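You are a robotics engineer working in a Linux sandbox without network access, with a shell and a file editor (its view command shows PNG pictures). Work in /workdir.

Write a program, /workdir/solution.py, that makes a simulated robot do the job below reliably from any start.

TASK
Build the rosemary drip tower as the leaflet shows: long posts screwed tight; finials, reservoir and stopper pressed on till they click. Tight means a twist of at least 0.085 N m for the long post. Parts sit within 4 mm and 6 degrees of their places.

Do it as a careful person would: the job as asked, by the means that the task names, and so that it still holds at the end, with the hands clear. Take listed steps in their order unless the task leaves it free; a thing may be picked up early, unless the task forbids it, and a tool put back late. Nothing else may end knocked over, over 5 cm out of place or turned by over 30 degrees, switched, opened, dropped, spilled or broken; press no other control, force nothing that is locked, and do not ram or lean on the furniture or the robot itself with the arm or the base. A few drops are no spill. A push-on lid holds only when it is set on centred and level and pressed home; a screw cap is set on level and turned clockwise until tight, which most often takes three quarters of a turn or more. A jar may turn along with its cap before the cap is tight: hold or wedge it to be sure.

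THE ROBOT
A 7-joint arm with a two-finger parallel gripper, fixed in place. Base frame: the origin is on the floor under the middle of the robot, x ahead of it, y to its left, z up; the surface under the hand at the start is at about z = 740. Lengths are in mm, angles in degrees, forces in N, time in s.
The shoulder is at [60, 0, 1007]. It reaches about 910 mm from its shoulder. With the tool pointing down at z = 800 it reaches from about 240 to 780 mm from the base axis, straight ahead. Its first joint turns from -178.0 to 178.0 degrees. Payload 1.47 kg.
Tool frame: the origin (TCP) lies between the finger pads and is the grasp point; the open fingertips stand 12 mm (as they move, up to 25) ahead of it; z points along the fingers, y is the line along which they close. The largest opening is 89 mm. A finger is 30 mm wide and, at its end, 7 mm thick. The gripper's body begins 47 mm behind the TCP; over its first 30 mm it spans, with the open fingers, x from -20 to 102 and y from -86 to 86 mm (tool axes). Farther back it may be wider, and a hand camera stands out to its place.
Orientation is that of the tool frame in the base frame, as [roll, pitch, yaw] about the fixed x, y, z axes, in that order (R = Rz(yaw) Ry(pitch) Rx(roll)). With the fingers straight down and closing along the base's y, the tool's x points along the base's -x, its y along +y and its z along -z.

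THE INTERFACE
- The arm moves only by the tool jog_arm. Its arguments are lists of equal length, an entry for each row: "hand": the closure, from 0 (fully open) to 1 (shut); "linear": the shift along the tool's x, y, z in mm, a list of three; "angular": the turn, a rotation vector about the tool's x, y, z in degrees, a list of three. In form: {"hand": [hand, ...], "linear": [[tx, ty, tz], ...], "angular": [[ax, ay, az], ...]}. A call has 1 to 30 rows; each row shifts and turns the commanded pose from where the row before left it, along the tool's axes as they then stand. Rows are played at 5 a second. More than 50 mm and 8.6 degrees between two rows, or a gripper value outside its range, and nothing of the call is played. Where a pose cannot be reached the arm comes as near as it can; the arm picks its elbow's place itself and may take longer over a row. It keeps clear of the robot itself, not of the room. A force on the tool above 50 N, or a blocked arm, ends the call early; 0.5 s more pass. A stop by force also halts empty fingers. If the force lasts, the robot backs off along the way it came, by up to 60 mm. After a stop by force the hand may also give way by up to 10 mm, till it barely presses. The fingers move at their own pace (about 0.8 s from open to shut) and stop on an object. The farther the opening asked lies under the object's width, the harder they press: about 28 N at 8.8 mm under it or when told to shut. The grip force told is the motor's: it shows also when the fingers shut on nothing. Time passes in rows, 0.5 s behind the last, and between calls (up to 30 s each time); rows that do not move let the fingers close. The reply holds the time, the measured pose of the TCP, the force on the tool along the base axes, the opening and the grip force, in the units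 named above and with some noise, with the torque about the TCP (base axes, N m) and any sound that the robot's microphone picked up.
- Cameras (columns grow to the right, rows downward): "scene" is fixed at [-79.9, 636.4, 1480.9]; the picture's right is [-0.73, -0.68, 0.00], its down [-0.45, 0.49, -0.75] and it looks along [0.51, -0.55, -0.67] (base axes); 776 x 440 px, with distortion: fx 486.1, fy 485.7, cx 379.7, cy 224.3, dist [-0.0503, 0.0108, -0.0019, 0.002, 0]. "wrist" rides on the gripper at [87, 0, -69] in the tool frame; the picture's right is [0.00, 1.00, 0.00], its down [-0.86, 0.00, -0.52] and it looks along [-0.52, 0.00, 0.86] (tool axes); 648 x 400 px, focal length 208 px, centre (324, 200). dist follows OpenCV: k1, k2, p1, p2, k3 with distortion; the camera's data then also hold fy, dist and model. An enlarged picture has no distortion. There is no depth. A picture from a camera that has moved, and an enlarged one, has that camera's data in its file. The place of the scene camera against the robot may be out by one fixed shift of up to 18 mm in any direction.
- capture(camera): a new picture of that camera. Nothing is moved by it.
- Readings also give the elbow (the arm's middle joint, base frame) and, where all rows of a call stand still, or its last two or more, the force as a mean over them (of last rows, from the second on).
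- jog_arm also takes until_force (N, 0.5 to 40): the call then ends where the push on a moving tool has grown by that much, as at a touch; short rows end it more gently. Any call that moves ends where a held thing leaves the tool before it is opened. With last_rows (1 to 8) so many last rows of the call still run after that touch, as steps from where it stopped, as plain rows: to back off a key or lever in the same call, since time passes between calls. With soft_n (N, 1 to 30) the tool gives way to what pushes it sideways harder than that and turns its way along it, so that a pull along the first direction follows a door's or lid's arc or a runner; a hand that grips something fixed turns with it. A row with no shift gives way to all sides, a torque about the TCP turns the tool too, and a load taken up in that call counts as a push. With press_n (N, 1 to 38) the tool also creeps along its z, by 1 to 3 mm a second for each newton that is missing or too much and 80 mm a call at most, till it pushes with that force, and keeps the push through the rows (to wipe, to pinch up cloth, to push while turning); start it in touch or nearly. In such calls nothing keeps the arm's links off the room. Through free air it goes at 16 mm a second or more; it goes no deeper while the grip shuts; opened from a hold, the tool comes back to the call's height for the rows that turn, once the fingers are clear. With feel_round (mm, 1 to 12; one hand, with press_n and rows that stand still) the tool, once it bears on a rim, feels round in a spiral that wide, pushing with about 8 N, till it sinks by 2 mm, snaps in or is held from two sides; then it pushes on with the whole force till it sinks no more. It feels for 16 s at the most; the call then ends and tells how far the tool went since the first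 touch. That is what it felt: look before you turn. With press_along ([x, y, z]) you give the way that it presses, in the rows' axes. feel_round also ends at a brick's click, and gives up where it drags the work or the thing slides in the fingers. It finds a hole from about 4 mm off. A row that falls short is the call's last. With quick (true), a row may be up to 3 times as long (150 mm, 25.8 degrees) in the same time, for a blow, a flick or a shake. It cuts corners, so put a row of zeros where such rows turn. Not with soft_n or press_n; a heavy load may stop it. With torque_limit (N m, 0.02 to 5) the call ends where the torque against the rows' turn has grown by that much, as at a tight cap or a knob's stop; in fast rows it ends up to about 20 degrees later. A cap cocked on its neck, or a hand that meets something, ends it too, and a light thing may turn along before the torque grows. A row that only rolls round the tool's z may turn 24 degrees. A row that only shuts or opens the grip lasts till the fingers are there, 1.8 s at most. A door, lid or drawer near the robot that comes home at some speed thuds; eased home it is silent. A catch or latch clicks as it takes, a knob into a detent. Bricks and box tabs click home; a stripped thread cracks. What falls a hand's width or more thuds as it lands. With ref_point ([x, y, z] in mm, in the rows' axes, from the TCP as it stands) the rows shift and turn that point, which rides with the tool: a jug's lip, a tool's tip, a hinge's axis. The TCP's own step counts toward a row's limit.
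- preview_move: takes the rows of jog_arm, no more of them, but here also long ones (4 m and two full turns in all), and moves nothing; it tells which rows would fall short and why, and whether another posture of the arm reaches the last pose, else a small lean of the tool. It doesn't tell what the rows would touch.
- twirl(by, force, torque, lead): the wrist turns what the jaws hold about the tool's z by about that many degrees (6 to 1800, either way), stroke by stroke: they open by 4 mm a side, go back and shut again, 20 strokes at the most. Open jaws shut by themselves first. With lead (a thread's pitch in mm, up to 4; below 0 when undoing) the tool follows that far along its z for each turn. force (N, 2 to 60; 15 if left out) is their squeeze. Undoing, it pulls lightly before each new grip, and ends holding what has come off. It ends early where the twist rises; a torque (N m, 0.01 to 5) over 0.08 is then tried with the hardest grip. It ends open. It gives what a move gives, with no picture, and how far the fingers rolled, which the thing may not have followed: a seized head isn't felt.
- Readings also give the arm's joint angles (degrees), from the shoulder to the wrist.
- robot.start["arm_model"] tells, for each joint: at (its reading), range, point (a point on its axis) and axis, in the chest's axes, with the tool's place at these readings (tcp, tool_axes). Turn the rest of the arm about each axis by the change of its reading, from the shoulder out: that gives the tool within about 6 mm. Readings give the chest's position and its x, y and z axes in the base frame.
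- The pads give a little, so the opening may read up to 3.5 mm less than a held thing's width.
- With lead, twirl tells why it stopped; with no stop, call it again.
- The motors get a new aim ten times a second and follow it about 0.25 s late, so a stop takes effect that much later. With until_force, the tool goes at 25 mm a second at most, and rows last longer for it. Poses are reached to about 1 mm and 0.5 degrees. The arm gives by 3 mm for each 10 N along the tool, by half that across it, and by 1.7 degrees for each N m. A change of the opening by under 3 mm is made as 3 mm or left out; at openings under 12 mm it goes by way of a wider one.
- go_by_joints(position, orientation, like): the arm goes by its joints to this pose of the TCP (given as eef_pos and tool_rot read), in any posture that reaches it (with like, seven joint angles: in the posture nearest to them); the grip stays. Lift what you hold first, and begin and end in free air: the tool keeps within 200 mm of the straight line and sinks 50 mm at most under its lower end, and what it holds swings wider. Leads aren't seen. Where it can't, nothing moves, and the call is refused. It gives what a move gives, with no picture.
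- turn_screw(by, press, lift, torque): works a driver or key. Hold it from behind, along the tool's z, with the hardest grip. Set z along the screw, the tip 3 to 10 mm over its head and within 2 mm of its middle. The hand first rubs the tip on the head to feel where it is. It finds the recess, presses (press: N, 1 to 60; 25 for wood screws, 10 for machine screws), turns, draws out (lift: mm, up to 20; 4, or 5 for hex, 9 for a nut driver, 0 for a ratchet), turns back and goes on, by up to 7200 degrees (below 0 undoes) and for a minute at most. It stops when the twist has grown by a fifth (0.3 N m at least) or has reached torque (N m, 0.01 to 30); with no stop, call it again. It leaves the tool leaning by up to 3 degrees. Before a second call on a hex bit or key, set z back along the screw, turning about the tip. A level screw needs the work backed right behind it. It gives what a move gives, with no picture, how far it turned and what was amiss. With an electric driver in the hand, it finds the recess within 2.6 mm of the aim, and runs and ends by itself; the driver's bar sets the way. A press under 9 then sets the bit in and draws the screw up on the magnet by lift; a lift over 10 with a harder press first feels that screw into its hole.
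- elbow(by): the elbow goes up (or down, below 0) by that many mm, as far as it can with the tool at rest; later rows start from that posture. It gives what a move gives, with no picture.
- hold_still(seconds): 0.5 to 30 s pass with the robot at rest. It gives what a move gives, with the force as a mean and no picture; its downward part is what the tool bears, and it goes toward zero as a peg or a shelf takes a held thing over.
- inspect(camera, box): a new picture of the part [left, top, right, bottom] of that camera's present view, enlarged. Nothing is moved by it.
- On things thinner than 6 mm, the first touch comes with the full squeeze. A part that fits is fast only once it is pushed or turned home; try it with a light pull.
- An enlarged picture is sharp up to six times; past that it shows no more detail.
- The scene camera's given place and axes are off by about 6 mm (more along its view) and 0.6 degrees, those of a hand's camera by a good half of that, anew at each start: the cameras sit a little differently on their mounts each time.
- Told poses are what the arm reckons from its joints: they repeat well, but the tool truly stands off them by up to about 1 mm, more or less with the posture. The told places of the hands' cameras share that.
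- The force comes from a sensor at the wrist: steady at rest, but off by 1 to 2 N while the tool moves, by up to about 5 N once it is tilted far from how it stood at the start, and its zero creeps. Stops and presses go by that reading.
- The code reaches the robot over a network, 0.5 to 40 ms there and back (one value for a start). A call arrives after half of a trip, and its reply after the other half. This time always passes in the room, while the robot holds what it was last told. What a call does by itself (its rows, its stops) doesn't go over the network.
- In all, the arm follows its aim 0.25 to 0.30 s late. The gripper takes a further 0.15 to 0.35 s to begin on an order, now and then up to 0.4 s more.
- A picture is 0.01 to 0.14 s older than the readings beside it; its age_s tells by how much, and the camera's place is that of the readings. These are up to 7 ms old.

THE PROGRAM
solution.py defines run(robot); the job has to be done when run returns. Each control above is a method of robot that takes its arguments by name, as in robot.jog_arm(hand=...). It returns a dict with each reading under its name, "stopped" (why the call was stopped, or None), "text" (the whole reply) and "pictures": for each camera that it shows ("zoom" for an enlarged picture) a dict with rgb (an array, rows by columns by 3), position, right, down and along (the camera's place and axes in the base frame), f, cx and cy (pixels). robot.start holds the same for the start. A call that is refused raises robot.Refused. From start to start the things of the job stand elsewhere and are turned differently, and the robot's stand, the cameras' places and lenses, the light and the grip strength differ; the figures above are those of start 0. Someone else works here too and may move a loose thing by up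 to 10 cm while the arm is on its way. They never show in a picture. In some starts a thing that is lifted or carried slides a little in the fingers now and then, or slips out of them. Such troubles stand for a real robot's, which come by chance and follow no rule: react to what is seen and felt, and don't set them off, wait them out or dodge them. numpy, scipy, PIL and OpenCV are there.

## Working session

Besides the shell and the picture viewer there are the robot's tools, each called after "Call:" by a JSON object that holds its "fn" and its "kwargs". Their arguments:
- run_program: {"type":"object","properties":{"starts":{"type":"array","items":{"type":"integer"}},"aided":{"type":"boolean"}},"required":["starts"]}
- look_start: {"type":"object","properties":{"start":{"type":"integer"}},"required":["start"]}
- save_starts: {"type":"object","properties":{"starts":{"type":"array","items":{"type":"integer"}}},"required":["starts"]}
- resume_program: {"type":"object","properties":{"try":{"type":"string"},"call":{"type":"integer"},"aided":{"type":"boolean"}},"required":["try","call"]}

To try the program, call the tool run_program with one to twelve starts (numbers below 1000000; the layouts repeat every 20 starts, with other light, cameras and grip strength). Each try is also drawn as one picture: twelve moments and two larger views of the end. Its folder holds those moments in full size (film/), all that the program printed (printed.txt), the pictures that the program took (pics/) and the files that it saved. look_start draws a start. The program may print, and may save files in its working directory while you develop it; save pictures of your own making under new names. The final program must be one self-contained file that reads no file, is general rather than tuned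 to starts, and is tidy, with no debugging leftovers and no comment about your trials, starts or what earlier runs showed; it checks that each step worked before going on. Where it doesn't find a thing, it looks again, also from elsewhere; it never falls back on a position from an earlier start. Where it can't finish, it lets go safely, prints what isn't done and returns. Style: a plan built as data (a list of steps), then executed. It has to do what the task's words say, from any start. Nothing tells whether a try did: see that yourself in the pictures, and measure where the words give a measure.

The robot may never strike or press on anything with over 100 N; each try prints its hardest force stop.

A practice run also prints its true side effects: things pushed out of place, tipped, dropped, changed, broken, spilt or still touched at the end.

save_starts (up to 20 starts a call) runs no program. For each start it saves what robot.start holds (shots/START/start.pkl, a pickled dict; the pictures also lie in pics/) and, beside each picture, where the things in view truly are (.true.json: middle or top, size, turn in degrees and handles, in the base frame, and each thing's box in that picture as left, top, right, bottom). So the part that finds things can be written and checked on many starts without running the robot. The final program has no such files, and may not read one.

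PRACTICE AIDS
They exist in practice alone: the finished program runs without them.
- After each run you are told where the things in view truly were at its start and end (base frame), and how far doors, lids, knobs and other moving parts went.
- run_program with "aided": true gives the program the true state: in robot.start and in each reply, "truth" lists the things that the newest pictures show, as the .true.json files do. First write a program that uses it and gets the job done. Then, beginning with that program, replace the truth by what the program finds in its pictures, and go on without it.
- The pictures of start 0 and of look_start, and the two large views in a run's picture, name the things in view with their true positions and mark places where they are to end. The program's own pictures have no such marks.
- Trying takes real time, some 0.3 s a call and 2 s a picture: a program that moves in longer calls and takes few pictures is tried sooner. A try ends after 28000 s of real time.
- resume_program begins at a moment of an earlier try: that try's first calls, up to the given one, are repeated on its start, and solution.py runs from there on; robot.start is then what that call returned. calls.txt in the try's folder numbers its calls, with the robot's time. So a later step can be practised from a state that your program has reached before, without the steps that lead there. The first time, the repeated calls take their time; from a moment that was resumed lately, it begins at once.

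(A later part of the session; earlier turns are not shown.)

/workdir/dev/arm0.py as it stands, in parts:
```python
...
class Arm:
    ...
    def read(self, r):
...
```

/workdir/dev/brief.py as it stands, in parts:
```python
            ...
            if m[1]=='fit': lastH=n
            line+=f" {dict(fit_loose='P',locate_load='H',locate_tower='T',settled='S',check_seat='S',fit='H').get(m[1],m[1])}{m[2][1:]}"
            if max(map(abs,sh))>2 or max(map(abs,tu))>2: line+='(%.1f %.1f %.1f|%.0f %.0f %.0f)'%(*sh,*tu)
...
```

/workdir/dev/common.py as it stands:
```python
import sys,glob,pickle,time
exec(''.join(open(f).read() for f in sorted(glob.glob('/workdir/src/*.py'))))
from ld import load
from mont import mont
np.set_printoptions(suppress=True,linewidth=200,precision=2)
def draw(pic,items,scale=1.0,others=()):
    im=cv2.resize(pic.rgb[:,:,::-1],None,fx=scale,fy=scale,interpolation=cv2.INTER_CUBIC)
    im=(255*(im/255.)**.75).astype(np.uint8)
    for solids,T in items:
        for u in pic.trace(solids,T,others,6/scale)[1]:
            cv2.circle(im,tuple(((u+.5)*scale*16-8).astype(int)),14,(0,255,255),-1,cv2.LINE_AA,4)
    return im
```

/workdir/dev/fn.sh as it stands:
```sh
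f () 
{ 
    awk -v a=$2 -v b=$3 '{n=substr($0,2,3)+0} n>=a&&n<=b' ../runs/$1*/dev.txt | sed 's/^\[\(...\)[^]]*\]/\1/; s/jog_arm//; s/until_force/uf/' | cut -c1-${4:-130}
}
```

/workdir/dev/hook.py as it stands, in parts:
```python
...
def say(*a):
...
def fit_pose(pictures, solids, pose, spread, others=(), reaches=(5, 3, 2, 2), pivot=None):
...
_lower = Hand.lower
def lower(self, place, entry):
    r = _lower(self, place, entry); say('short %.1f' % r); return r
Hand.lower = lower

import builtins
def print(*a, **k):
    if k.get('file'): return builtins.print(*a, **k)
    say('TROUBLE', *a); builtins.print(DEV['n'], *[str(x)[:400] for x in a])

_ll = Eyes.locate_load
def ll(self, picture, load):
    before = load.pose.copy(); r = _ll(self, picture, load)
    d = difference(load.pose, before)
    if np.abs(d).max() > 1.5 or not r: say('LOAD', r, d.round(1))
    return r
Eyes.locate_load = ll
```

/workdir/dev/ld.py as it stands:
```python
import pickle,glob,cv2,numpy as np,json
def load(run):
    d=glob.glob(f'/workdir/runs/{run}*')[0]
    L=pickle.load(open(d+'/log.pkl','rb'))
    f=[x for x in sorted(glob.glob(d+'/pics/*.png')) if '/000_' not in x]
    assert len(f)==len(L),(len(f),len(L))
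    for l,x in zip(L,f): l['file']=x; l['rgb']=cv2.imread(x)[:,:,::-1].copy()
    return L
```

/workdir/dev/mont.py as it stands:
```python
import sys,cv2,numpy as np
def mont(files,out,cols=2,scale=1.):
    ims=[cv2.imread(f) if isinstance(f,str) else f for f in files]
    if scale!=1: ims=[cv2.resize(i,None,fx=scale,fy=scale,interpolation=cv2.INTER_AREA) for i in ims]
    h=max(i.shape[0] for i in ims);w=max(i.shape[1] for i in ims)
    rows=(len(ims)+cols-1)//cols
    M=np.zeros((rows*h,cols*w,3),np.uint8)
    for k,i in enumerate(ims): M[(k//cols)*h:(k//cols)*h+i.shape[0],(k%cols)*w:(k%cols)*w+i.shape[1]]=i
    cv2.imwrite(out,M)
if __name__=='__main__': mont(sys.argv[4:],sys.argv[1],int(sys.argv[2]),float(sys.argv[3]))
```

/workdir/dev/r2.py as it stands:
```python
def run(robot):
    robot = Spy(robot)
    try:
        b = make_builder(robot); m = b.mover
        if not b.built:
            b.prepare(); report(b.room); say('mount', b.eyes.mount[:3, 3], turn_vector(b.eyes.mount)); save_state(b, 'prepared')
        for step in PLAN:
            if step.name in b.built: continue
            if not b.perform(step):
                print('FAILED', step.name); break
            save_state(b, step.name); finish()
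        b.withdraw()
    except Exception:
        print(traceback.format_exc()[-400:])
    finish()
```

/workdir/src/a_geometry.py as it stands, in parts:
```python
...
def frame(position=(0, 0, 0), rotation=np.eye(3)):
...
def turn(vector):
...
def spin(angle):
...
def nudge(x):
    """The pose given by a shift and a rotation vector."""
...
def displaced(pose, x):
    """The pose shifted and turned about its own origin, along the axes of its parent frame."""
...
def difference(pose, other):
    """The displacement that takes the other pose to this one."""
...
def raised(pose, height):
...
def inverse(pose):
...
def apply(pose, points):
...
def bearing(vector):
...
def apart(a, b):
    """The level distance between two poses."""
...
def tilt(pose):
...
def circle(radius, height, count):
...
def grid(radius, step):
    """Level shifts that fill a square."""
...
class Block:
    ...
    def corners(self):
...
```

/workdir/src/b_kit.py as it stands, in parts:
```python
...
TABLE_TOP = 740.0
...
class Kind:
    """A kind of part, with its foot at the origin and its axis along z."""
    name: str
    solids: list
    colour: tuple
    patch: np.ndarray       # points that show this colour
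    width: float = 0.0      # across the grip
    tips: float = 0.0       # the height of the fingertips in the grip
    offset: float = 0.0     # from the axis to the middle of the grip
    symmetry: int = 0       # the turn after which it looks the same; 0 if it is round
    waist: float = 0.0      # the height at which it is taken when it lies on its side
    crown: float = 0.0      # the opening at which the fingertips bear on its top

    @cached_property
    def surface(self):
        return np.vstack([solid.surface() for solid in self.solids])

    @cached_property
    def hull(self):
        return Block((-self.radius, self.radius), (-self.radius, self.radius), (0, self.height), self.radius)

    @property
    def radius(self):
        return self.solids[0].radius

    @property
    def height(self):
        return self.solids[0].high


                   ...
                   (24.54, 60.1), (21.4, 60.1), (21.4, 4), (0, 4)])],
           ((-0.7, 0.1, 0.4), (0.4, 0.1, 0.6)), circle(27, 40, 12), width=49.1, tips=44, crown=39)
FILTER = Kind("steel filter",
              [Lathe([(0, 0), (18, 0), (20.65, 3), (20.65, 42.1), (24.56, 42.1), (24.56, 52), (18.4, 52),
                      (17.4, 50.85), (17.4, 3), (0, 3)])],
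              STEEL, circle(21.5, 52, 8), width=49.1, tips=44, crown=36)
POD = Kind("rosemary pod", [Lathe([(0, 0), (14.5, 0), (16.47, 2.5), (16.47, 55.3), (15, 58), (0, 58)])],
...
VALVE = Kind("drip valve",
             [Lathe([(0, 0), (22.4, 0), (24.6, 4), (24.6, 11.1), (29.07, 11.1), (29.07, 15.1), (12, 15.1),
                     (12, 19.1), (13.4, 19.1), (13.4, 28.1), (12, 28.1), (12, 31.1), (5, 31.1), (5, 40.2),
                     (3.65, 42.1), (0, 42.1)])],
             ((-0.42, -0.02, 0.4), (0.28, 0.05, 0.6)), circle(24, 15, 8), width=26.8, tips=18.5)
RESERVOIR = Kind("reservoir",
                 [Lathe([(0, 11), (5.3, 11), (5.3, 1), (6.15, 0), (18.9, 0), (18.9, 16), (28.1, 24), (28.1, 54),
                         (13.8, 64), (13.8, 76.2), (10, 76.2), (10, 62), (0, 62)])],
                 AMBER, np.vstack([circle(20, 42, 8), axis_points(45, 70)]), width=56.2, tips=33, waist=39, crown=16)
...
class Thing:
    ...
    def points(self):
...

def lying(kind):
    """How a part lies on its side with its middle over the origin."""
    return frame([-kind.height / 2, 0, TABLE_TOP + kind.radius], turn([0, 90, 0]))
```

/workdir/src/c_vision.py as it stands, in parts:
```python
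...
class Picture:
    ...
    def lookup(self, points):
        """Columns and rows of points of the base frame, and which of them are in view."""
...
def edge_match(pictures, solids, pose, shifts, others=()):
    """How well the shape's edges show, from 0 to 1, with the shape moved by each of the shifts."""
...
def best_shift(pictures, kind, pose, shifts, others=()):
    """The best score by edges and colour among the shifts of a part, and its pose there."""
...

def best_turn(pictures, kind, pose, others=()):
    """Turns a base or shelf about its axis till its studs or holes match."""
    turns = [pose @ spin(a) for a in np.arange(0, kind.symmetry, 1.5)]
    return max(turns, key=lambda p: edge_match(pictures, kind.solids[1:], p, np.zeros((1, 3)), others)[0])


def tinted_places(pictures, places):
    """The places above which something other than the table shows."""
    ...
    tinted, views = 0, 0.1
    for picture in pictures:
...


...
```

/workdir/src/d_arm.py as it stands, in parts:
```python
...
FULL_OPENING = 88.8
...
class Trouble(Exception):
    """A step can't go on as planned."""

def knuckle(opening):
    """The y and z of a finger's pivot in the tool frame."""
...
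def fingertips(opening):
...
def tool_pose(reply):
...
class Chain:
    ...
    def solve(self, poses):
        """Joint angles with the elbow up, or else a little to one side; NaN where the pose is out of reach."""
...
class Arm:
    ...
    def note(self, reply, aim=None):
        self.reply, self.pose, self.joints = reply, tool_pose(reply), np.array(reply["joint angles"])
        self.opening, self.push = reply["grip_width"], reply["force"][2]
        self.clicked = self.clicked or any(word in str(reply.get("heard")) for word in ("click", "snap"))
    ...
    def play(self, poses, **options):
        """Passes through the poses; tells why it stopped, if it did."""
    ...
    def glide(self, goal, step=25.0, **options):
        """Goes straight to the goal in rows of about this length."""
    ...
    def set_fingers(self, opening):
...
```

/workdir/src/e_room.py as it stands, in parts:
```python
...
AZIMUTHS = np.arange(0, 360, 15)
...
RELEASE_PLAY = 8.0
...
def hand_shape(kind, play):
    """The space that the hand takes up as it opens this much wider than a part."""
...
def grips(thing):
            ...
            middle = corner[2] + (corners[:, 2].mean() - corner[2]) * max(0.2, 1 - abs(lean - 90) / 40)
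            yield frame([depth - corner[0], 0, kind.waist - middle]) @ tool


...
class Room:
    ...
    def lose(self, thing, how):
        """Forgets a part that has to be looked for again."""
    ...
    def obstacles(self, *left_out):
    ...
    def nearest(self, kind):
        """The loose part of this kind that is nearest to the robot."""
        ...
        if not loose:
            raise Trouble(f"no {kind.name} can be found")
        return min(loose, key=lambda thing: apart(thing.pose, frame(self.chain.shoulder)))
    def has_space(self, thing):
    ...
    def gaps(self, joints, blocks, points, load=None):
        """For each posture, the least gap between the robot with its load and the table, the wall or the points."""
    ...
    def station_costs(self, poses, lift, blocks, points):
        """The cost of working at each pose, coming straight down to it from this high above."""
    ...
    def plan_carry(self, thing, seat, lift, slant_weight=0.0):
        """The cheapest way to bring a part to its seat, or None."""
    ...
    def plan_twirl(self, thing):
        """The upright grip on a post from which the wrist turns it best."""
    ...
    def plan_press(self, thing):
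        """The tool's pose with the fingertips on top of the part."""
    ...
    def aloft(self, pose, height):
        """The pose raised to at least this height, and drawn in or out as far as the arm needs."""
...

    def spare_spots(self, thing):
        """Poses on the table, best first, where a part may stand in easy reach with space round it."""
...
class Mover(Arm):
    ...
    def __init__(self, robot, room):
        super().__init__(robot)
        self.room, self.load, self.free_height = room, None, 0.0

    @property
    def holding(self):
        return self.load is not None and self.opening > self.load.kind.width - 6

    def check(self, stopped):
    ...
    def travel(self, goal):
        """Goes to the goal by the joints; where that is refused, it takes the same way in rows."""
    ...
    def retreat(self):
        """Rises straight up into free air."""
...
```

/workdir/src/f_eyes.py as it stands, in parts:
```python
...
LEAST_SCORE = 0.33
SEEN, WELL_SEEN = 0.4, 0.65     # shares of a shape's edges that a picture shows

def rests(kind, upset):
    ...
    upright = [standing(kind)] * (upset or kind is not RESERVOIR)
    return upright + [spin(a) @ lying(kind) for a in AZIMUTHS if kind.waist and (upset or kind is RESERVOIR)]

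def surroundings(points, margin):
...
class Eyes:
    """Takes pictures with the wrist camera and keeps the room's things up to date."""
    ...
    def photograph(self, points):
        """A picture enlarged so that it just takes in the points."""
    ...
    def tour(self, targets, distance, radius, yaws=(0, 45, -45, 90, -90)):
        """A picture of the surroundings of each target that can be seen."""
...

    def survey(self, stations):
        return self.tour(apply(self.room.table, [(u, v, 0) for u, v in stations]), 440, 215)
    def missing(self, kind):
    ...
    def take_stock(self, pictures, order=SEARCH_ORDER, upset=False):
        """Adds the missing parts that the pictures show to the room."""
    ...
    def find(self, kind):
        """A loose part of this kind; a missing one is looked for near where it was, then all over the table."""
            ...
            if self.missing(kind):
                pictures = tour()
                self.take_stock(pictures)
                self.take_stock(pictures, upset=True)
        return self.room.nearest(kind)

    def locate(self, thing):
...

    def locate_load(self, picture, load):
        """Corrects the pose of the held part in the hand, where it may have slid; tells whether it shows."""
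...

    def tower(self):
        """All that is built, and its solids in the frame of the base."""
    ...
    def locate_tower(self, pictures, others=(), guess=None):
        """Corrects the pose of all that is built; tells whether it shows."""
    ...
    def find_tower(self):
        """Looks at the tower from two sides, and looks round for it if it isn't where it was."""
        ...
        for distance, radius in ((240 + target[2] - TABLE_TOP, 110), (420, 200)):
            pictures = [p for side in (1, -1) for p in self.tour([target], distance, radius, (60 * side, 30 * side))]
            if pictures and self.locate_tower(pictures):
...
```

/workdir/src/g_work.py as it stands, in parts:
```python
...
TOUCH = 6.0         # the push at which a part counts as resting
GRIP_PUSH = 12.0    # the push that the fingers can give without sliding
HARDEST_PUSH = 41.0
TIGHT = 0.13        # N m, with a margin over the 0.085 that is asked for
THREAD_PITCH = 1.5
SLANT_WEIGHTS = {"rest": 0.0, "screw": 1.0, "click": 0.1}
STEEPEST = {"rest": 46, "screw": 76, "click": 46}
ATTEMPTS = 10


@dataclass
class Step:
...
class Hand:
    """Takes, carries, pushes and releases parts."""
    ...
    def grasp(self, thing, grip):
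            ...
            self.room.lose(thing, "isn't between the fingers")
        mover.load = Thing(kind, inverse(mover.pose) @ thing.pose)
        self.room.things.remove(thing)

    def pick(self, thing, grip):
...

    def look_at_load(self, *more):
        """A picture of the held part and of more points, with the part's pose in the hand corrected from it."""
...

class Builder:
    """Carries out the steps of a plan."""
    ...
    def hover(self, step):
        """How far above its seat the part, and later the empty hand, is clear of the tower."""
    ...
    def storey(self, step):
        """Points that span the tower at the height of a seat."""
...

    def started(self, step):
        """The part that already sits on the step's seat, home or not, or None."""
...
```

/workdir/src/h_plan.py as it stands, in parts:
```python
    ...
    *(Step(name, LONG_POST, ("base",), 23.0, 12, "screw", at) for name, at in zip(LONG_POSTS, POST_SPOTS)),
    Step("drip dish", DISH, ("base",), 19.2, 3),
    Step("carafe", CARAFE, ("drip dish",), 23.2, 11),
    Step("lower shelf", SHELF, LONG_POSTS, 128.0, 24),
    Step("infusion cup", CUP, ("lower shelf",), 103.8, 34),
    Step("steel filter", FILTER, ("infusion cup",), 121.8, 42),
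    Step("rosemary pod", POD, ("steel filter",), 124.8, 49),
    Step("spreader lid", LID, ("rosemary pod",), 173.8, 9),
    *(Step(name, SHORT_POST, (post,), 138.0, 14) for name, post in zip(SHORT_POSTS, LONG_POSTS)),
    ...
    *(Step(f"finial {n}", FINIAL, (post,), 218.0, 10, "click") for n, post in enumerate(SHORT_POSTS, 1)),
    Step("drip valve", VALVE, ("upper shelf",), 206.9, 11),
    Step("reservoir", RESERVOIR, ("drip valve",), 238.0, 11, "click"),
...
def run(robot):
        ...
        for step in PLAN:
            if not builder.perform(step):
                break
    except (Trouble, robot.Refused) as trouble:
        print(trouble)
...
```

View /tmp/a.png

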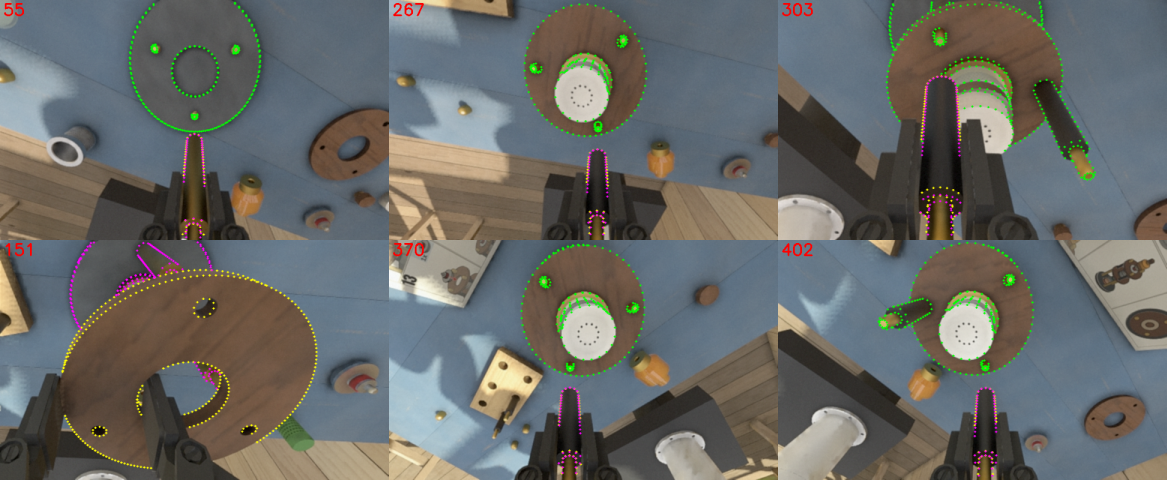

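```bash
cd /workdir
cd dev; . ./fn.sh; python3 - <<'E'
from common import *
import re
def rd(t,k): return np.array(eval(re.search(r'^'+k+r': (.*)$',t,re.M)[1]))
rows=[]
for d in glob.glob('/workdir/runs/023*'):
    aim=None; prev=None
    for n,name,kw,t in pickle.load(open(d+'/texts.pkl','rb')):
        if name=='inspect': continue
        pose=tool_pose({'eef_pos':rd(t,'eef_pos'),'tool_rot':rd(t,'tool_rot')})
        if name=='go_by_joints': aim=tool_pose({'eef_pos':kw['position'],'tool_rot':kw['orientation']})
        elif name=='jog_arm' and aim is not None:
            for l,a in zip(kw['linear'],kw['angular']): aim=aim@nudge(np.r_[l,a])
        if 'stopped' in t or name=='twirl': aim=pose; prev=None; continue
        if aim is None: continue
        u=(pose[:2,3]-[60,0]); u/=np.linalg.norm(u); e=(pose-aim)[:3,3]
        e=np.array([e[:2]@u,e[:2]@[-u[1],u[0]],e[2]])
        if name=='jog_arm' and kw.get('until_force') in (8,6.0) and prev is not None and rd(t,'force')[2]<1.5: rows.append(np.r_[prev,e,len(kw['hand'])])
        prev=e
R=np.array(rows); print(len(R),'mean',R.mean(0),'sd',R.std(0))
print('corr',[round(np.corrcoef(R[:,k],R[:,k+3])[0,1],2) for k in range(3)],'max',np.abs(R).max(0))
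E
for r in 4 5 6; do grep -B1 -A5 -E "short (10\.6|9\.5|12\.4)" ../runs/023_start$r/dev.txt | sed 's/^\[\(...\)[^]]*\]/\1/' | cut -c1-105; done
```

```text
220 mean [ 0.06  0.07  0.16  0.   -0.01 -0.07  8.43] sd [0.3  0.32 0.4  0.33 0.31 0.46 6.29]
corr [np.float64(0.04), np.float64(0.26), np.float64(0.1)] max [ 1.01  1.22  1.58  1.15  1.01  1.28 29.  ]
373   jog_arm 23 {'until_force': 6.0} [488.4, 23.3, 959.7] F [-1.0, 1.1, 0.7] w 15.8 stopped in row 13: t
373 short 10.6
374   jog_arm 3  [488.1, 23.3, 959.7] F [-0.5, 1.0, 5.1] w 15.8   
375   jog_arm 2  [488.8, 23.1, 959.6] F [-2.7, 0.1, 10.3] w 15.8   
376   jog_arm 2  [488.4, 23.1, 959.7] F [-1.4, -0.2, 11.2] w 15.8   
377   jog_arm 2  [488.2, 23.5, 959.7] F [-0.4, 0.1, 13.9] w 15.8   
378   jog_arm 4  [486.8, 23.5, 959.1] F [-0.8, 1.0, 0.2] w 15.8   
--
407   jog_arm 23 {'until_force': 6.0} [496.0, -62.8, 958.7] F [-1.2, 0.8, 0.6] w 15.8 stopped in row 14: 
407 short 9.5
408   jog_arm 3  [494.3, -63.0, 956.5] F [-2.2, -1.0, 3.0] w 15.8   
409   jog_arm 3  [494.7, -62.7, 952.0] F [-2.8, -0.9, 1.4] w 15.8   
410   jog_arm 3  [494.7, -62.5, 948.4] F [-2.6, -0.6, 1.5] w 15.8   
411   jog_arm 1  [494.4, -62.6, 948.9] F [-0.8, 0.1, -0.3] w 15.8   
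412   jog_arm 1  [494.7, -62.6, 949.1] F [-0.6, 0.8, 0.5] w 23.8   
```

```bash
cd /workdir; python3 - <<'E'
def sub(path, old, new, count=1):
    s=open(path).read(); assert old in s, (path, old); open(path,'w').write(s.replace(old,new,count))
def between(path, a, b, new):
    s=open(path).read(); i=s.index(a); j=s.index(b,i) if b else len(s); open(path,'w').write(s[:i]+new+s[j:])
A,K,V,D,R,Y,W,P=['src/'+n for n in 'a_geometry.py b_kit.py c_vision.py d_arm.py e_room.py f_eyes.py g_work.py h_plan.py'.split()]
# ---- kit
sub(K,'    waist: float = 0.0      # the height at which it is taken when it lies on its side\n',
      '    waist: float = 0.0      # where it is taken when it lies on its side, if not as close to `tips` as can be\n    slope: float = 0.0      # of its axis when it lies on its side\n')
sub(K,'width=49.1, tips=44, crown=39)','width=49.1, tips=43, slope=8.5, crown=39)')
sub(K,'width=49.1, tips=44, crown=36)','width=49.1, tips=44, slope=5.7, crown=36)')
sub(K,'tips=43, slope=8.5','tips=44, slope=8.5')
sub(K,'(17.4, 3), (0, 3)])]','(17.4, 4), (0, 4)])]')
between(K,'def lying(kind):',None,'''def lying(kind):
    """How a part lies on its side with its middle over the origin."""
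    pose = nudge([0, 0, 0, 0, 90 - kind.slope, 0]) @ frame([0, 0, -kind.height / 2])
    return raised(pose, TABLE_TOP - (kind.solids[0].profile @ pose[2, [0, 2]] * [1] - 0).min() * 0 - lowest(kind, pose))


''')
between(K,'def lying(kind):',None,'''def lying(kind):
    """How a part lies on its side with its middle over the origin."""
    pose = nudge([0, 0, 0, 0, 90 - kind.slope, 0]) @ frame([0, 0, -kind.height / 2])
    return raised(pose, TABLE_TOP - apply(pose, kind.surface)[:, 2].min())


''')
sub(P,'124.8, 49','126.0, 48'); sub(P,'173.8, 9','174.3, 9'); sub(P,'103.8, 34','104.2, 34'); sub(P,'121.8, 42','122.1, 42')
sub(P,'("base",), 19.2, 3','("base",), 19.0, 3'); sub(P,'23.2, 11','22.9, 11'); sub(P,'206.9, 11','207.1, 11')
# ---- vision
between(V,'def best_turn(','def tinted_places','''def best_turn(pictures, kind, pose, span=60):
    """Turns a base or shelf about its axis, by no more than the span, till its studs or holes match."""
    turns = [pose @ spin(a) for a in np.arange(-span, span + 1, 1.0)]
    return max(turns, key=lambda p: edge_match(pictures, kind.solids[1:], p, np.zeros((1, 3)))[0])


def likeliest(pictures, solids, poses, shifts, count):
    """The few of the poses, each moved by its best shift, at which a shape's edges show best."""
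    scores = np.array([edge_match(pictures, solids, pose, shifts) for pose in poses])
    return [frame(shifts[scores[k].argmax()]) @ poses[k] for k in np.argsort(-scores.max(1))[:count]]


''')
# ---- arm
sub(D,'self.opening, self.push = reply["grip_width"], reply["force"][2]','self.opening, self.force = reply["grip_width"], np.array(reply["force"])')
sub(D,'''def knuckle(''','''class Missing(Trouble):
    """A part is nowhere to be seen."""


def knuckle(''')
# ---- room
sub(R,'''            yield frame([depth - corner[0], 0, kind.waist - middle]) @ tool
''','''            height = kind.waist - middle if kind.waist else kind.tips - corners[:, 2].min()
            if kind.waist or depth + 2 > np.ptp(corners[:, 0]):
                yield frame([depth - corner[0], 0, height]) @ tool
''')
sub(R,'raise Trouble(f"no {kind.name} can be found")','raise Missing(f"no {kind.name} can be found")')
sub(R,'''        self.room, self.load, self.free_height = room, None, 0.0
''','''        self.room, self.load, self.load_width, self.free_height = room, None, 0.0, 0.0
''')
sub(R,'self.opening > self.load.kind.width - 6','self.opening > self.load_width - 4')
sub(R,'''    def spare_spots(self, thing):''','''    def spare_spots(self, thing):''')
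# ---- eyes
sub(Y,'if kind.waist and (upset or kind is RESERVOIR)]','if kind is RESERVOIR or upset and kind.height > 20]')
sub(Y,'''    return upright + [spin(a) @ lying(kind) for a in AZIMUTHS if kind is RESERVOIR or upset and kind.height > 20]''',
'''    topples = kind is RESERVOIR or upset and kind.height > 20 and kind is not VALVE
    return upright + [spin(a) @ lying(kind) for a in AZIMUTHS if topples]''')
sub(Y,'''                pictures = tour()
                self.take_stock(pictures)
                self.take_stock(pictures, upset=True)
        return self.room.nearest(kind)
''','''                self.update_stock(tour())
        return self.room.nearest(kind)

    def update_stock(self, pictures):
        """Finds missing parts, upset ones too, and follows those that no longer show where they were."""
        gone = [t for t in self.room.things if t.kind in self.parts and not t.fitted
                and any(p.lookup(t.points)[2].all() for p in pictures)
                and best_shift(pictures, t.kind, t.pose, grid(3, 1.0), self.room.near(t))[0] < LEAST_SCORE / 2]
        self.room.things = [thing for thing in self.room.things if thing not in gone]
        self.take_stock(pictures, upset=True)
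        for thing in gone:
            if self.missing(thing.kind) and self.room.has_space(thing):
                self.room.things.append(thing)
''')
between(Y,'    def locate_load(','    def tower(self)','''    def locate_load(self):
        """Corrects the pose of the held part in the hand, where it may have slid."""
        load, kind = self.mover.load, self.mover.load.kind
        tip = fingertips(kind.width)
        picture = self.photograph(surroundings(apply(self.mover.pose, load.points[load.points[:, 2] > tip - 30][::5]), 12))
        tool = self.tool(picture)
        pads, expected = tool @ frame([0, 0, tip - 6]), tool @ load.pose
        sight = (expected - picture.pose)[:3, 3] / np.linalg.norm((expected - picture.pose)[:3, 3])

        def fit(guess):
            pose, found = fit_pose([picture], kind.solids, guess, [1.5, 0.3, 1, 0.3, 1, 0.5], (), (8, 5, 3, 2, 2), pads)
            slide = difference(pose, expected)
            doubt = 0.006 * np.linalg.norm(slide[:3]) + 0.012 * np.linalg.norm(slide[3:])
            return found - doubt - 0.7 * abs(slide[:3] @ sight) / kind.width, pose

        slides = grid(14, 0.7)[:, [0, 2, 1]] @ tool[:3, :3].T
        swung = [pads @ nudge([0, 0, 0, 0, a, 0]) @ inverse(pads) @ expected for a in np.arange(-24, 25, 2)]
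        guesses = [*likeliest([picture], kind.solids, swung, slides, 3),
                   *likeliest([picture], kind.solids, [expected], slides[np.abs(slides @ sight) < 1], 1)]
        merit, pose = fit(expected)
        merit, pose = max([(merit + 0.04, pose), *map(fit, guesses)], key=lambda item: item[0])
        if merit < SEEN - 0.1:
            return
        if kind.symmetry:
            pose = fit_pose([picture], kind.solids, best_turn([picture], kind, pose, 10), [0.2, 0.2, 0, 0, 0, 2], pivot=pose)[0]
        load.pose = inverse(tool) @ pose

    def locate_seated(self, pictures, thing, seat, entry):
        """Corrects the pose of a part that was put on its seat, askew or not; tells whether it shows."""
        kind, others = thing.kind, self.room.near(thing)

        def best(guesses, spread):
            fits = [fit_pose(pictures, kind.solids, guess, [*spread, bool(kind.symmetry)], others, (8, 5, 3, 2, 2))
                    for guess in guesses]
            return max(fits, key=lambda item: item[1])

        pose, found = best([raised(seat, h) for h in {0, round(thing.pose[2, 3] - seat[2, 3])}], [1, 1, 1.5, 1, 1])
        if len(pictures) > 1:
            leans = np.vstack([[0, 0, 0], circle(5, 0, 8), circle(10, 0, 12), circle(16, 0, 16), circle(22, 0, 20)])
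            shifts = np.vstack([grid(9, 1.5) + [0, 0, h] for h in np.arange(0, entry + 6, 1.5)])
            guesses = likeliest(pictures, kind.solids[:1], [displaced(seat, np.r_[0, 0, 0, a]) for a in leans], shifts, 4)
            askew, shown = best(guesses, [2, 2, 2, 3, 3])
            if shown > max(found + 0.1, SEEN + 0.1):
                pose, found = askew, shown
        if found > SEEN:
            thing.pose = frame(pose[:3, 3], seat[:3, :3]) if tilt(pose) < 3 else pose
        return found > SEEN

''')
sub(Y,"SEEN, WELL_SEEN = 0.4, 0.65     # shares of a shape's edges that a picture shows","SEEN = 0.4      # the share of a shape's edges that a picture has to show")
# ---- work
sub(W,'''ATTEMPTS = 10
''','''ATTEMPTS = 10
# Where a part is tried when it meets a flat face that tells nothing of the way in.
PECKS = np.vstack([circle(1.6, 0, 6)[[0, 3, 1, 4, 2, 5]], circle(3, 0, 6)[[0, 3, 1, 4, 2, 5]] @ turn([0, 0, 30])])
''')
sub(W,'''        mover.load = Thing(kind, inverse(mover.pose) @ thing.pose)
''','''        mover.load, mover.load_width = Thing(kind, inverse(mover.pose) @ thing.pose), mover.opening
''')
between(W,'    def look_at_load(','class Builder:','''    def lower(self, place, entry):
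        """Lowers the hand till it touches; returns how far above its place it ends."""
        mover = self.mover
        near = raised(place, entry + 4)
        if mover.aim[2, 3] < near[2, 3] or not mover.glide(near, 5, until_force=TOUCH):
            mover.check(None)
            mover.glide(raised(place, -6), max(1.0, (entry + 10) / 29), until_force=TOUCH)
        mover.check(None)
        return mover.pose[2, 3] - place[2, 3]

    def push(self, place, free, hardest, is_done):
        """Pushes down in growing stages till it is done; returns the force that it came to.

        The arm gives sideways under the load, so each stage aims off by as much as the last one gave.
        """
        mover, stopped = self.mover, None
        while not (stopped or is_done()) and (mover.force - free)[2] < hardest and mover.aim[2, 3] > place[2, 3] - 35:
            lead = difference(mover.aim, mover.pose)
            lead[2] = mover.aim[2, 3] - place[2, 3] - np.clip((hardest - (mover.force - free)[2]) / 3, 1.5, 3.5)
            stopped = mover.glide(displaced(place, lead), 1.5)
        force, mover.deepest = mover.force - free, mover.pose[2, 3]
        mover.glide(raised(place, mover.pose[2, 3] - place[2, 3] + 0.3), 3)
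        return force

    def enter(self, place, entry, free):
        """Lowers the held part till it is well into its seat, feeling its way; returns the place that it found."""
        mover, aimed, pecks = self.mover, place, iter(PECKS)
        engaged = place[2, 3] + entry - min(7, entry / 2)

        def through_or_wedged():
            return mover.pose[2, 3] < engaged or np.hypot(*(mover.force - free)[:2]) > WEDGED

        for _ in PECKS:
            self.lower(place, entry)
            if mover.pose[2, 3] < engaged:
                return place
            sideways = self.push(place, free, GRIP_PUSH, through_or_wedged) * [1, 1, 0]
            if mover.deepest > engaged:
                guided = np.linalg.norm(sideways) > WEDGED
                place = frame(0.8 * sideways / np.linalg.norm(sideways)) @ place if guided else frame(next(pecks)) @ aimed
                clear = raised(mover.aim, 6)
                mover.check(mover.play([raised(mover.aim, 3), clear, raised(place, clear[2, 3] - place[2, 3])]))
        raise Trouble(f"the {mover.load.kind.name} doesn't go in")

    def let_go(self, lift):
        mover, load = self.mover, self.mover.load
        thing, mover.load = Thing(load.kind, mover.pose @ load.pose), None
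        mover.set_fingers(load.kind.width + RELEASE_PLAY)
        self.room.things.append(thing)
        mover.check(mover.glide(raised(mover.aim, lift), 15))
        return thing

    def set_down(self, spots=None):
        """Stands the held part on the first spare spot that the arm can reach."""
        mover, load = self.mover, self.mover.load
        self.eyes.locate_load()
        for spot in spots or self.room.spare_spots(Thing(load.kind, mover.pose @ load.pose)):
            lift = Thing(load.kind, spot).lift
            costs = self.room.station_costs([spot @ spin(a) @ inverse(load.pose) for a in AZIMUTHS], lift,
                                            hand_shape(load.kind, RELEASE_PLAY), self.room.obstacles())
            if np.isfinite(costs).any():
                spot = spot @ spin(AZIMUTHS[costs.argmin()])
                mover.travel(raised(spot @ inverse(load.pose), lift))
                self.eyes.locate_load()
                place = spot @ inverse(load.pose)
                mover.check(mover.glide(raised(place, lift - 3)))
                self.lower(raised(place, -20), 24)
                self.let_go(lift).pose = spot
                return
        raise Trouble(f"there is no place to put the {load.kind.name} down")

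    def stage(self, thing):
        """Stands a part where the arm can take it from straight above; tells whether there was a way to."""
        spots = self.room.spare_spots(thing)
        for k, spot in enumerate(spots[:5]):
            carry = self.room.plan_carry(thing, spot, Thing(thing.kind, spot).lift)
            if carry:
                self.pick(thing, carry.grip)
                self.set_down(spots[k:] + spots[:k])
                return True
        return False

    def empty(self):
        """Gets the hand empty and into free air; returns what has fallen from it, if anything has."""
        mover, load, fallen = self.mover, self.mover.load, None
        mover.play([mover.aim] * 2)
        if load and not mover.holding:
            if mover.opening > 5:   # it hangs by a thinner end
                load.pose = load.pose @ frame([0, 0, load.kind.tips + 4 - load.kind.height])
                mover.load_width = mover.opening
            else:
                fallen, mover.load = Thing(load.kind, mover.pose @ load.pose), None
                self.room.last_seen[load.kind] = fallen.middle
        mover.retreat()
        if mover.load:
            self.set_down()
        return fallen


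''')
between(W,'    def started(self, step):',None,'''    def on_seat(self, step):
        """The part that already sits on the step's seat, home or not, or None."""
        seat = self.seat(step)
        return next((t for t in self.room.things if t.kind is step.kind and not t.fitted and apart(t.pose, seat) < 15
                     and -4 < t.pose[2, 3] - seat[2, 3] < step.entry + 8), None)

    def bring(self, step, turn):
        """Takes the held part over its seat; returns the tool's pose with the part seated."""
        mover, load, lift = self.mover, self.mover.load, self.hover(step)
        gripped = load.pose

        def place():
            return self.seat(step) @ spin(turn) @ inverse(load.pose)

        for _ in range(3):
            planned = place()
            mover.travel(raised(planned, lift))
            load.pose = gripped
            self.eyes.locate_load()
            picture = self.eyes.photograph(self.storey(step))
            if not self.eyes.locate_tower([picture], [(step.kind.solids, self.eyes.tool(picture) @ load.pose)]):
                raise Trouble("the tower isn't where it was")
            if np.abs(difference(place(), planned)).max() < 2.5:
                break
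        else:
            load.pose = gripped
        joints = self.room.chain.solve([place()])
        if np.isnan(joints).any() or self.room.gaps(joints, hand_shape(step.kind, 4), self.room.obstacles())[0] <= 0:
            raise Trouble(f"the {step.kind.name} sits badly in the hand")
        mover.check(mover.glide(raised(place(), lift - 3)))
        return place()

    def push_home(self, step, place, free, hardest):
        """Pushes till the part clicks or is down, as the step asks; returns how far above its place it stays."""
        mover = self.mover
        self.hand.push(place, free, hardest,
                       lambda: mover.clicked if step.finish == "click" else mover.pose[2, 3] < place[2, 3] + 1.2)
        return mover.deepest - place[2, 3]

    def tighten(self):
        """Turns the held post clockwise till it is tight; tells whether it is."""
        for _ in range(3):
            stopped = self.mover.note(self.robot.twirl(by=1440, force=20, torque=TIGHT, lead=THREAD_PITCH))
            if stopped:
                return "twist" in stopped
        return False

    def put_on(self, step, thing, carry):
        """Takes a part to its seat and as far home as this grip can; tells whether it is home."""
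        mover = self.mover
        self.hand.pick(thing, carry.grip)
        place = self.bring(step, carry.turn)
        free = mover.force
        place = self.hand.enter(place, step.entry, free)
        if step.finish == "screw":
            return tilt(mover.load.pose) > 178.5 and apart(mover.load.pose, frame()) < 1.5 and self.tighten()
        short = self.push_home(step, place, free, GRIP_PUSH)
        return mover.clicked if step.finish == "click" else short < 1.2

    def press(self, step, thing):
        """Presses a part with the fingertips; tells whether it is home."""
        mover, above = self.mover, thing.pose[2, 3] - self.seat(step)[2, 3]
        place = raised(self.room.plan_press(thing), -above)
        mover.travel(raised(place, above + 25))
        mover.set_fingers(step.kind.crown)
        mover.check(mover.glide(raised(place, above + 12)))
        free = mover.force
        if self.hand.lower(place, above + 2) < -5:
            self.room.lose(thing, "isn't under the fingertips")
        short = self.push_home(step, place, free, HARDEST_PUSH)
        thing.pose = raised(thing.pose, max(short, 0) - above)
        mover.check(mover.glide(raised(place, above + 30), 15))
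        mover.set_fingers(50)
        return mover.clicked if step.finish == "click" else short < 2.5

    def check_seat(self, step, thing):
        """Looks at a part that was put on its seat, in doubt also from aside; tells whether it is in its place."""
        kind = step.kind

        def seat():
            turned = bearing((inverse(self.seat(step)) @ thing.pose)[:, 0])
            return self.seat(step) @ spin(kind.symmetry * round(turned / (kind.symmetry or 1)))

        def in_place():
            return apart(thing.pose, seat()) < 2.5 and abs(thing.pose[2, 3] - seat()[2, 3]) < 3 and tilt(thing.pose) < 3

        pictures = [self.eyes.photograph(np.vstack([surroundings(thing.points[::5], 15), self.storey(step)]))]
        self.eyes.locate_tower(pictures, [thing.shape])
        if self.eyes.locate_seated(pictures, thing, seat(), step.entry) and in_place():
            return True
        pictures += self.eyes.look_from_both_sides(thing.middle, 170, kind.radius + 35)
        if not self.eyes.locate_seated(pictures, thing, seat(), step.entry):
            self.room.lose(thing, "doesn't show on its seat")
        return in_place()

    def attempt(self, step):
        """Gets a part nearer to being fitted; tells whether it now is."""
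        thing, seat, lift = self.on_seat(step), self.seat(step), self.hover(step)
        started = (thing and apart(thing.pose, seat) < 2.5 and tilt(thing.pose) < 6
                   and thing.pose[2, 3] - seat[2, 3] < max(step.entry - 2.5, 2))
        if started and step.finish == "screw":
            self.hand.grasp(thing, self.room.plan_twirl(thing))
            home = self.tighten()
        elif started:
            home = self.press(step, thing)
        else:
            thing = thing or self.eyes.find(step.kind)
            carry = self.room.plan_carry(thing, seat, lift, SLANT_WEIGHTS[step.finish])
            if (carry is None or 180 - tilt(carry.grip) > STEEPEST[step.finish]) and self.hand.stage(thing):
                return False
            if carry is None:
                raise Missing(f"the {step.kind.name} can't be taken where it lies")
            home = self.put_on(step, thing, carry)
        if self.mover.load:
            thing = self.hand.let_go(lift)
        if self.check_seat(step, thing) and home:
            thing.pose[2, 3], thing.fitted = self.seat(step)[2, 3], True
            self.built[step.name] = thing
        return thing.fitted

    def recover(self, step):
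        """Frees the hand after a trouble and looks at the tower, and at the seat if the part fell on it."""
        carried = self.mover.load
        fallen = self.hand.empty()
        if fallen and apart(fallen.pose, self.seat(step)) < 15:
            fallen.pose[:3, 3] = self.seat(step)[:3, 3]
            self.room.things.append(fallen)
            self.check_seat(step, fallen)
        elif carried and not fallen:
            self.eyes.find_tower()

    def perform(self, step):
        """Fits a part, trying again after a trouble."""
        self.mover.clicked, troubled = False, False
        for _ in range(ATTEMPTS):
            try:
                if troubled:
                    self.recover(step)
                troubled = False
                if self.attempt(step):
                    return
            except Missing:
                raise
            except (Trouble, self.robot.Refused) as trouble:
                print(f"{step.name}: {trouble}")
                troubled = True
        raise Trouble(f"the {step.name} can't be fitted")

    def withdraw(self):
        """Puts down what is held and takes the open hand clear of everything."""
        self.hand.empty()
        self.mover.travel(self.room.aloft(self.mover.pose, self.mover.pose[2, 3] + 30))
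        self.mover.set_fingers(FULL_OPENING)


''')
sub(W,'HARDEST_PUSH = 41.0\n','HARDEST_PUSH = 41.0\nWEDGED = 2.2        # the sideways force at which a part counts as caught on a rim\n')
sub(R,'self.room, self.load, self.load_width, self.free_height = room, None, 0.0, 0.0','self.room, self.load, self.load_width = room, None, 0.0\n        self.free_height, self.deepest = 0.0, 0.0')
sub(Y,'''    def survey(self, stations):''','''    def look_from_both_sides(self, target, distance, radius):
        return [picture for side in (1, -1)
                for picture in self.tour([target], distance, radius, side * np.array([60, 35, 90]))]

    def survey(self, stations):''')
sub(Y,'pictures = [p for side in (1, -1) for p in self.tour([target], distance, radius, (60 * side, 30 * side))]','pictures = self.look_from_both_sides(target, distance, radius)')
sub(P,'''            if not builder.perform(step):
                break
''','''            builder.perform(step)
''')
# dev
s=open('dev/hook.py').read()
i=s.index('_ll = Eyes.locate_load')
s=s[:i]+'''_ll = Eyes.locate_load
def ll(self):
    load = self.mover.load
    before = load.pose.copy(); r = _ll(self)
    d = difference(load.pose, before)
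    if np.abs(d).max() > 1.5 or not np.abs(d).max() > 1e-9: say('LOAD', d.round(1))
Eyes.locate_load = ll
_push = Hand.push
def push(self, place, free, hardest, is_done):
    r = _push(self, place, free, hardest, is_done)
    import sys
    if sys._getframe(1).f_code.co_name == 'enter': say('PECK', r.round(1), '%.1f' % (self.mover.deepest - place[2, 3]))
    return r
Hand.push = push
'''
open('dev/hook.py','w').write(s)
sub('dev/r2.py','''            if not b.perform(step):
                print('FAILED', step.name); break
''','''            try: b.perform(step)
            except Trouble as e:
                print('FAILED', e); break
''')
sub('dev/brief.py',"'LOAD')","'LOAD','PECK')"); sub('dev/brief.py',"check_seat='S',","best='S',"); sub('dev/brief.py',"fit='H'","fit='H',locate_load='h'") if False else None
E
grep -n "locate_load=" dev/brief.py | cut -c1-200; dev/build.sh dev/hook.py dev/r2.py; cat > dev/lint.py <<'E'
import ast,builtins,sys,symtable
src=open('/workdir/solution.py').read(); tree=ast.parse(src)
top=symtable.symtable(src,'s','exec'); defined={s.get_name() for s in top.get_symbols() if s.is_assigned() or s.is_imported() or s.is_namespace()}
used=set()
def walk(t):
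    for s in t.get_symbols():
        if s.is_referenced() and (s.is_global() or t is top):
            used.add(s.get_name())
            if s.get_name() not in defined and not hasattr(builtins,s.get_name()): print('undefined',s.get_name(),'in',t.get_name())
        if t.get_type()=='function' and s.is_local() and not s.is_referenced() and not s.get_name().startswith(('_','.')) and s.get_name()!='self' and not any(c.lookup(s.get_name()).is_free() for c in t.get_children() if s.get_name() in c.get_identifiers()): print('unused local',s.get_name(),'in',t.get_name())
    for c in t.get_children(): walk(c)
walk(top); print('unused',sorted(defined-used))
attrs={n.attr for n in ast.walk(tree) if isinstance(n,ast.Attribute) and isinstance(n.ctx,ast.Load)}
print('unused methods',[f.name for c in ast.walk(tree) if isinstance(c,ast.ClassDef) for f in c.body if isinstance(f,ast.FunctionDef) and f.name not in attrs and not f.name.startswith('__')])
print('long lines',[i+1 for i,l in enumerate(src.split('\n')) if len(l)>120][:30])
E
python3 dev/lint.py
```

```text
14:            line+=f" {dict(fit_loose='P',locate_load='H',locate_tower='T',settled='S',best='S',fit='H').get(m[1],m[1])}{m[2][1:]}"
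1758 solution.py
unused local eye in edges
unused local spacing in trace
unused local normals in nearest_edges
unused local x in lambda
unused local pose in best_turn
unused local pictures in likeliest
unused local solids in likeliest
unused local shifts in likeliest
unused local border in find_leaflet
unused local sizes in fingers
unused local left_out in obstacles
unused local thing in near
unused local kind in add_rack
unused local seat in plan_carry
unused local height in aloft
unused local height in route
unused local topples in rests
unused local points in surroundings
unused local target in look_from_both_sides
unused local distance in look_from_both_sides
unused local radius in look_from_both_sides
unused local upset in take_stock
unused local places in take_stock
unused local heading in calibrate
unused local yaw in calibrate
unused local lean in calibrate
unused local aside in calibrate
unused local height in calibrate
unused local x in lambda
unused local score in locate
unused local spread in best
unused local truth in report
unused local names in save_state
undefined STATE in make_builder
unused local r in ll
unused local m in run
unused ['run']
unused methods []
long lines [287, 288, 836, 853, 892, 956, 1015, 1184, 1204, 1220, 1354, 1658, 1659, 1660, 1668, 1669, 1677, 1684, 1689, 1690, 1701, 1703, 1704, 1708, 1748]
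```

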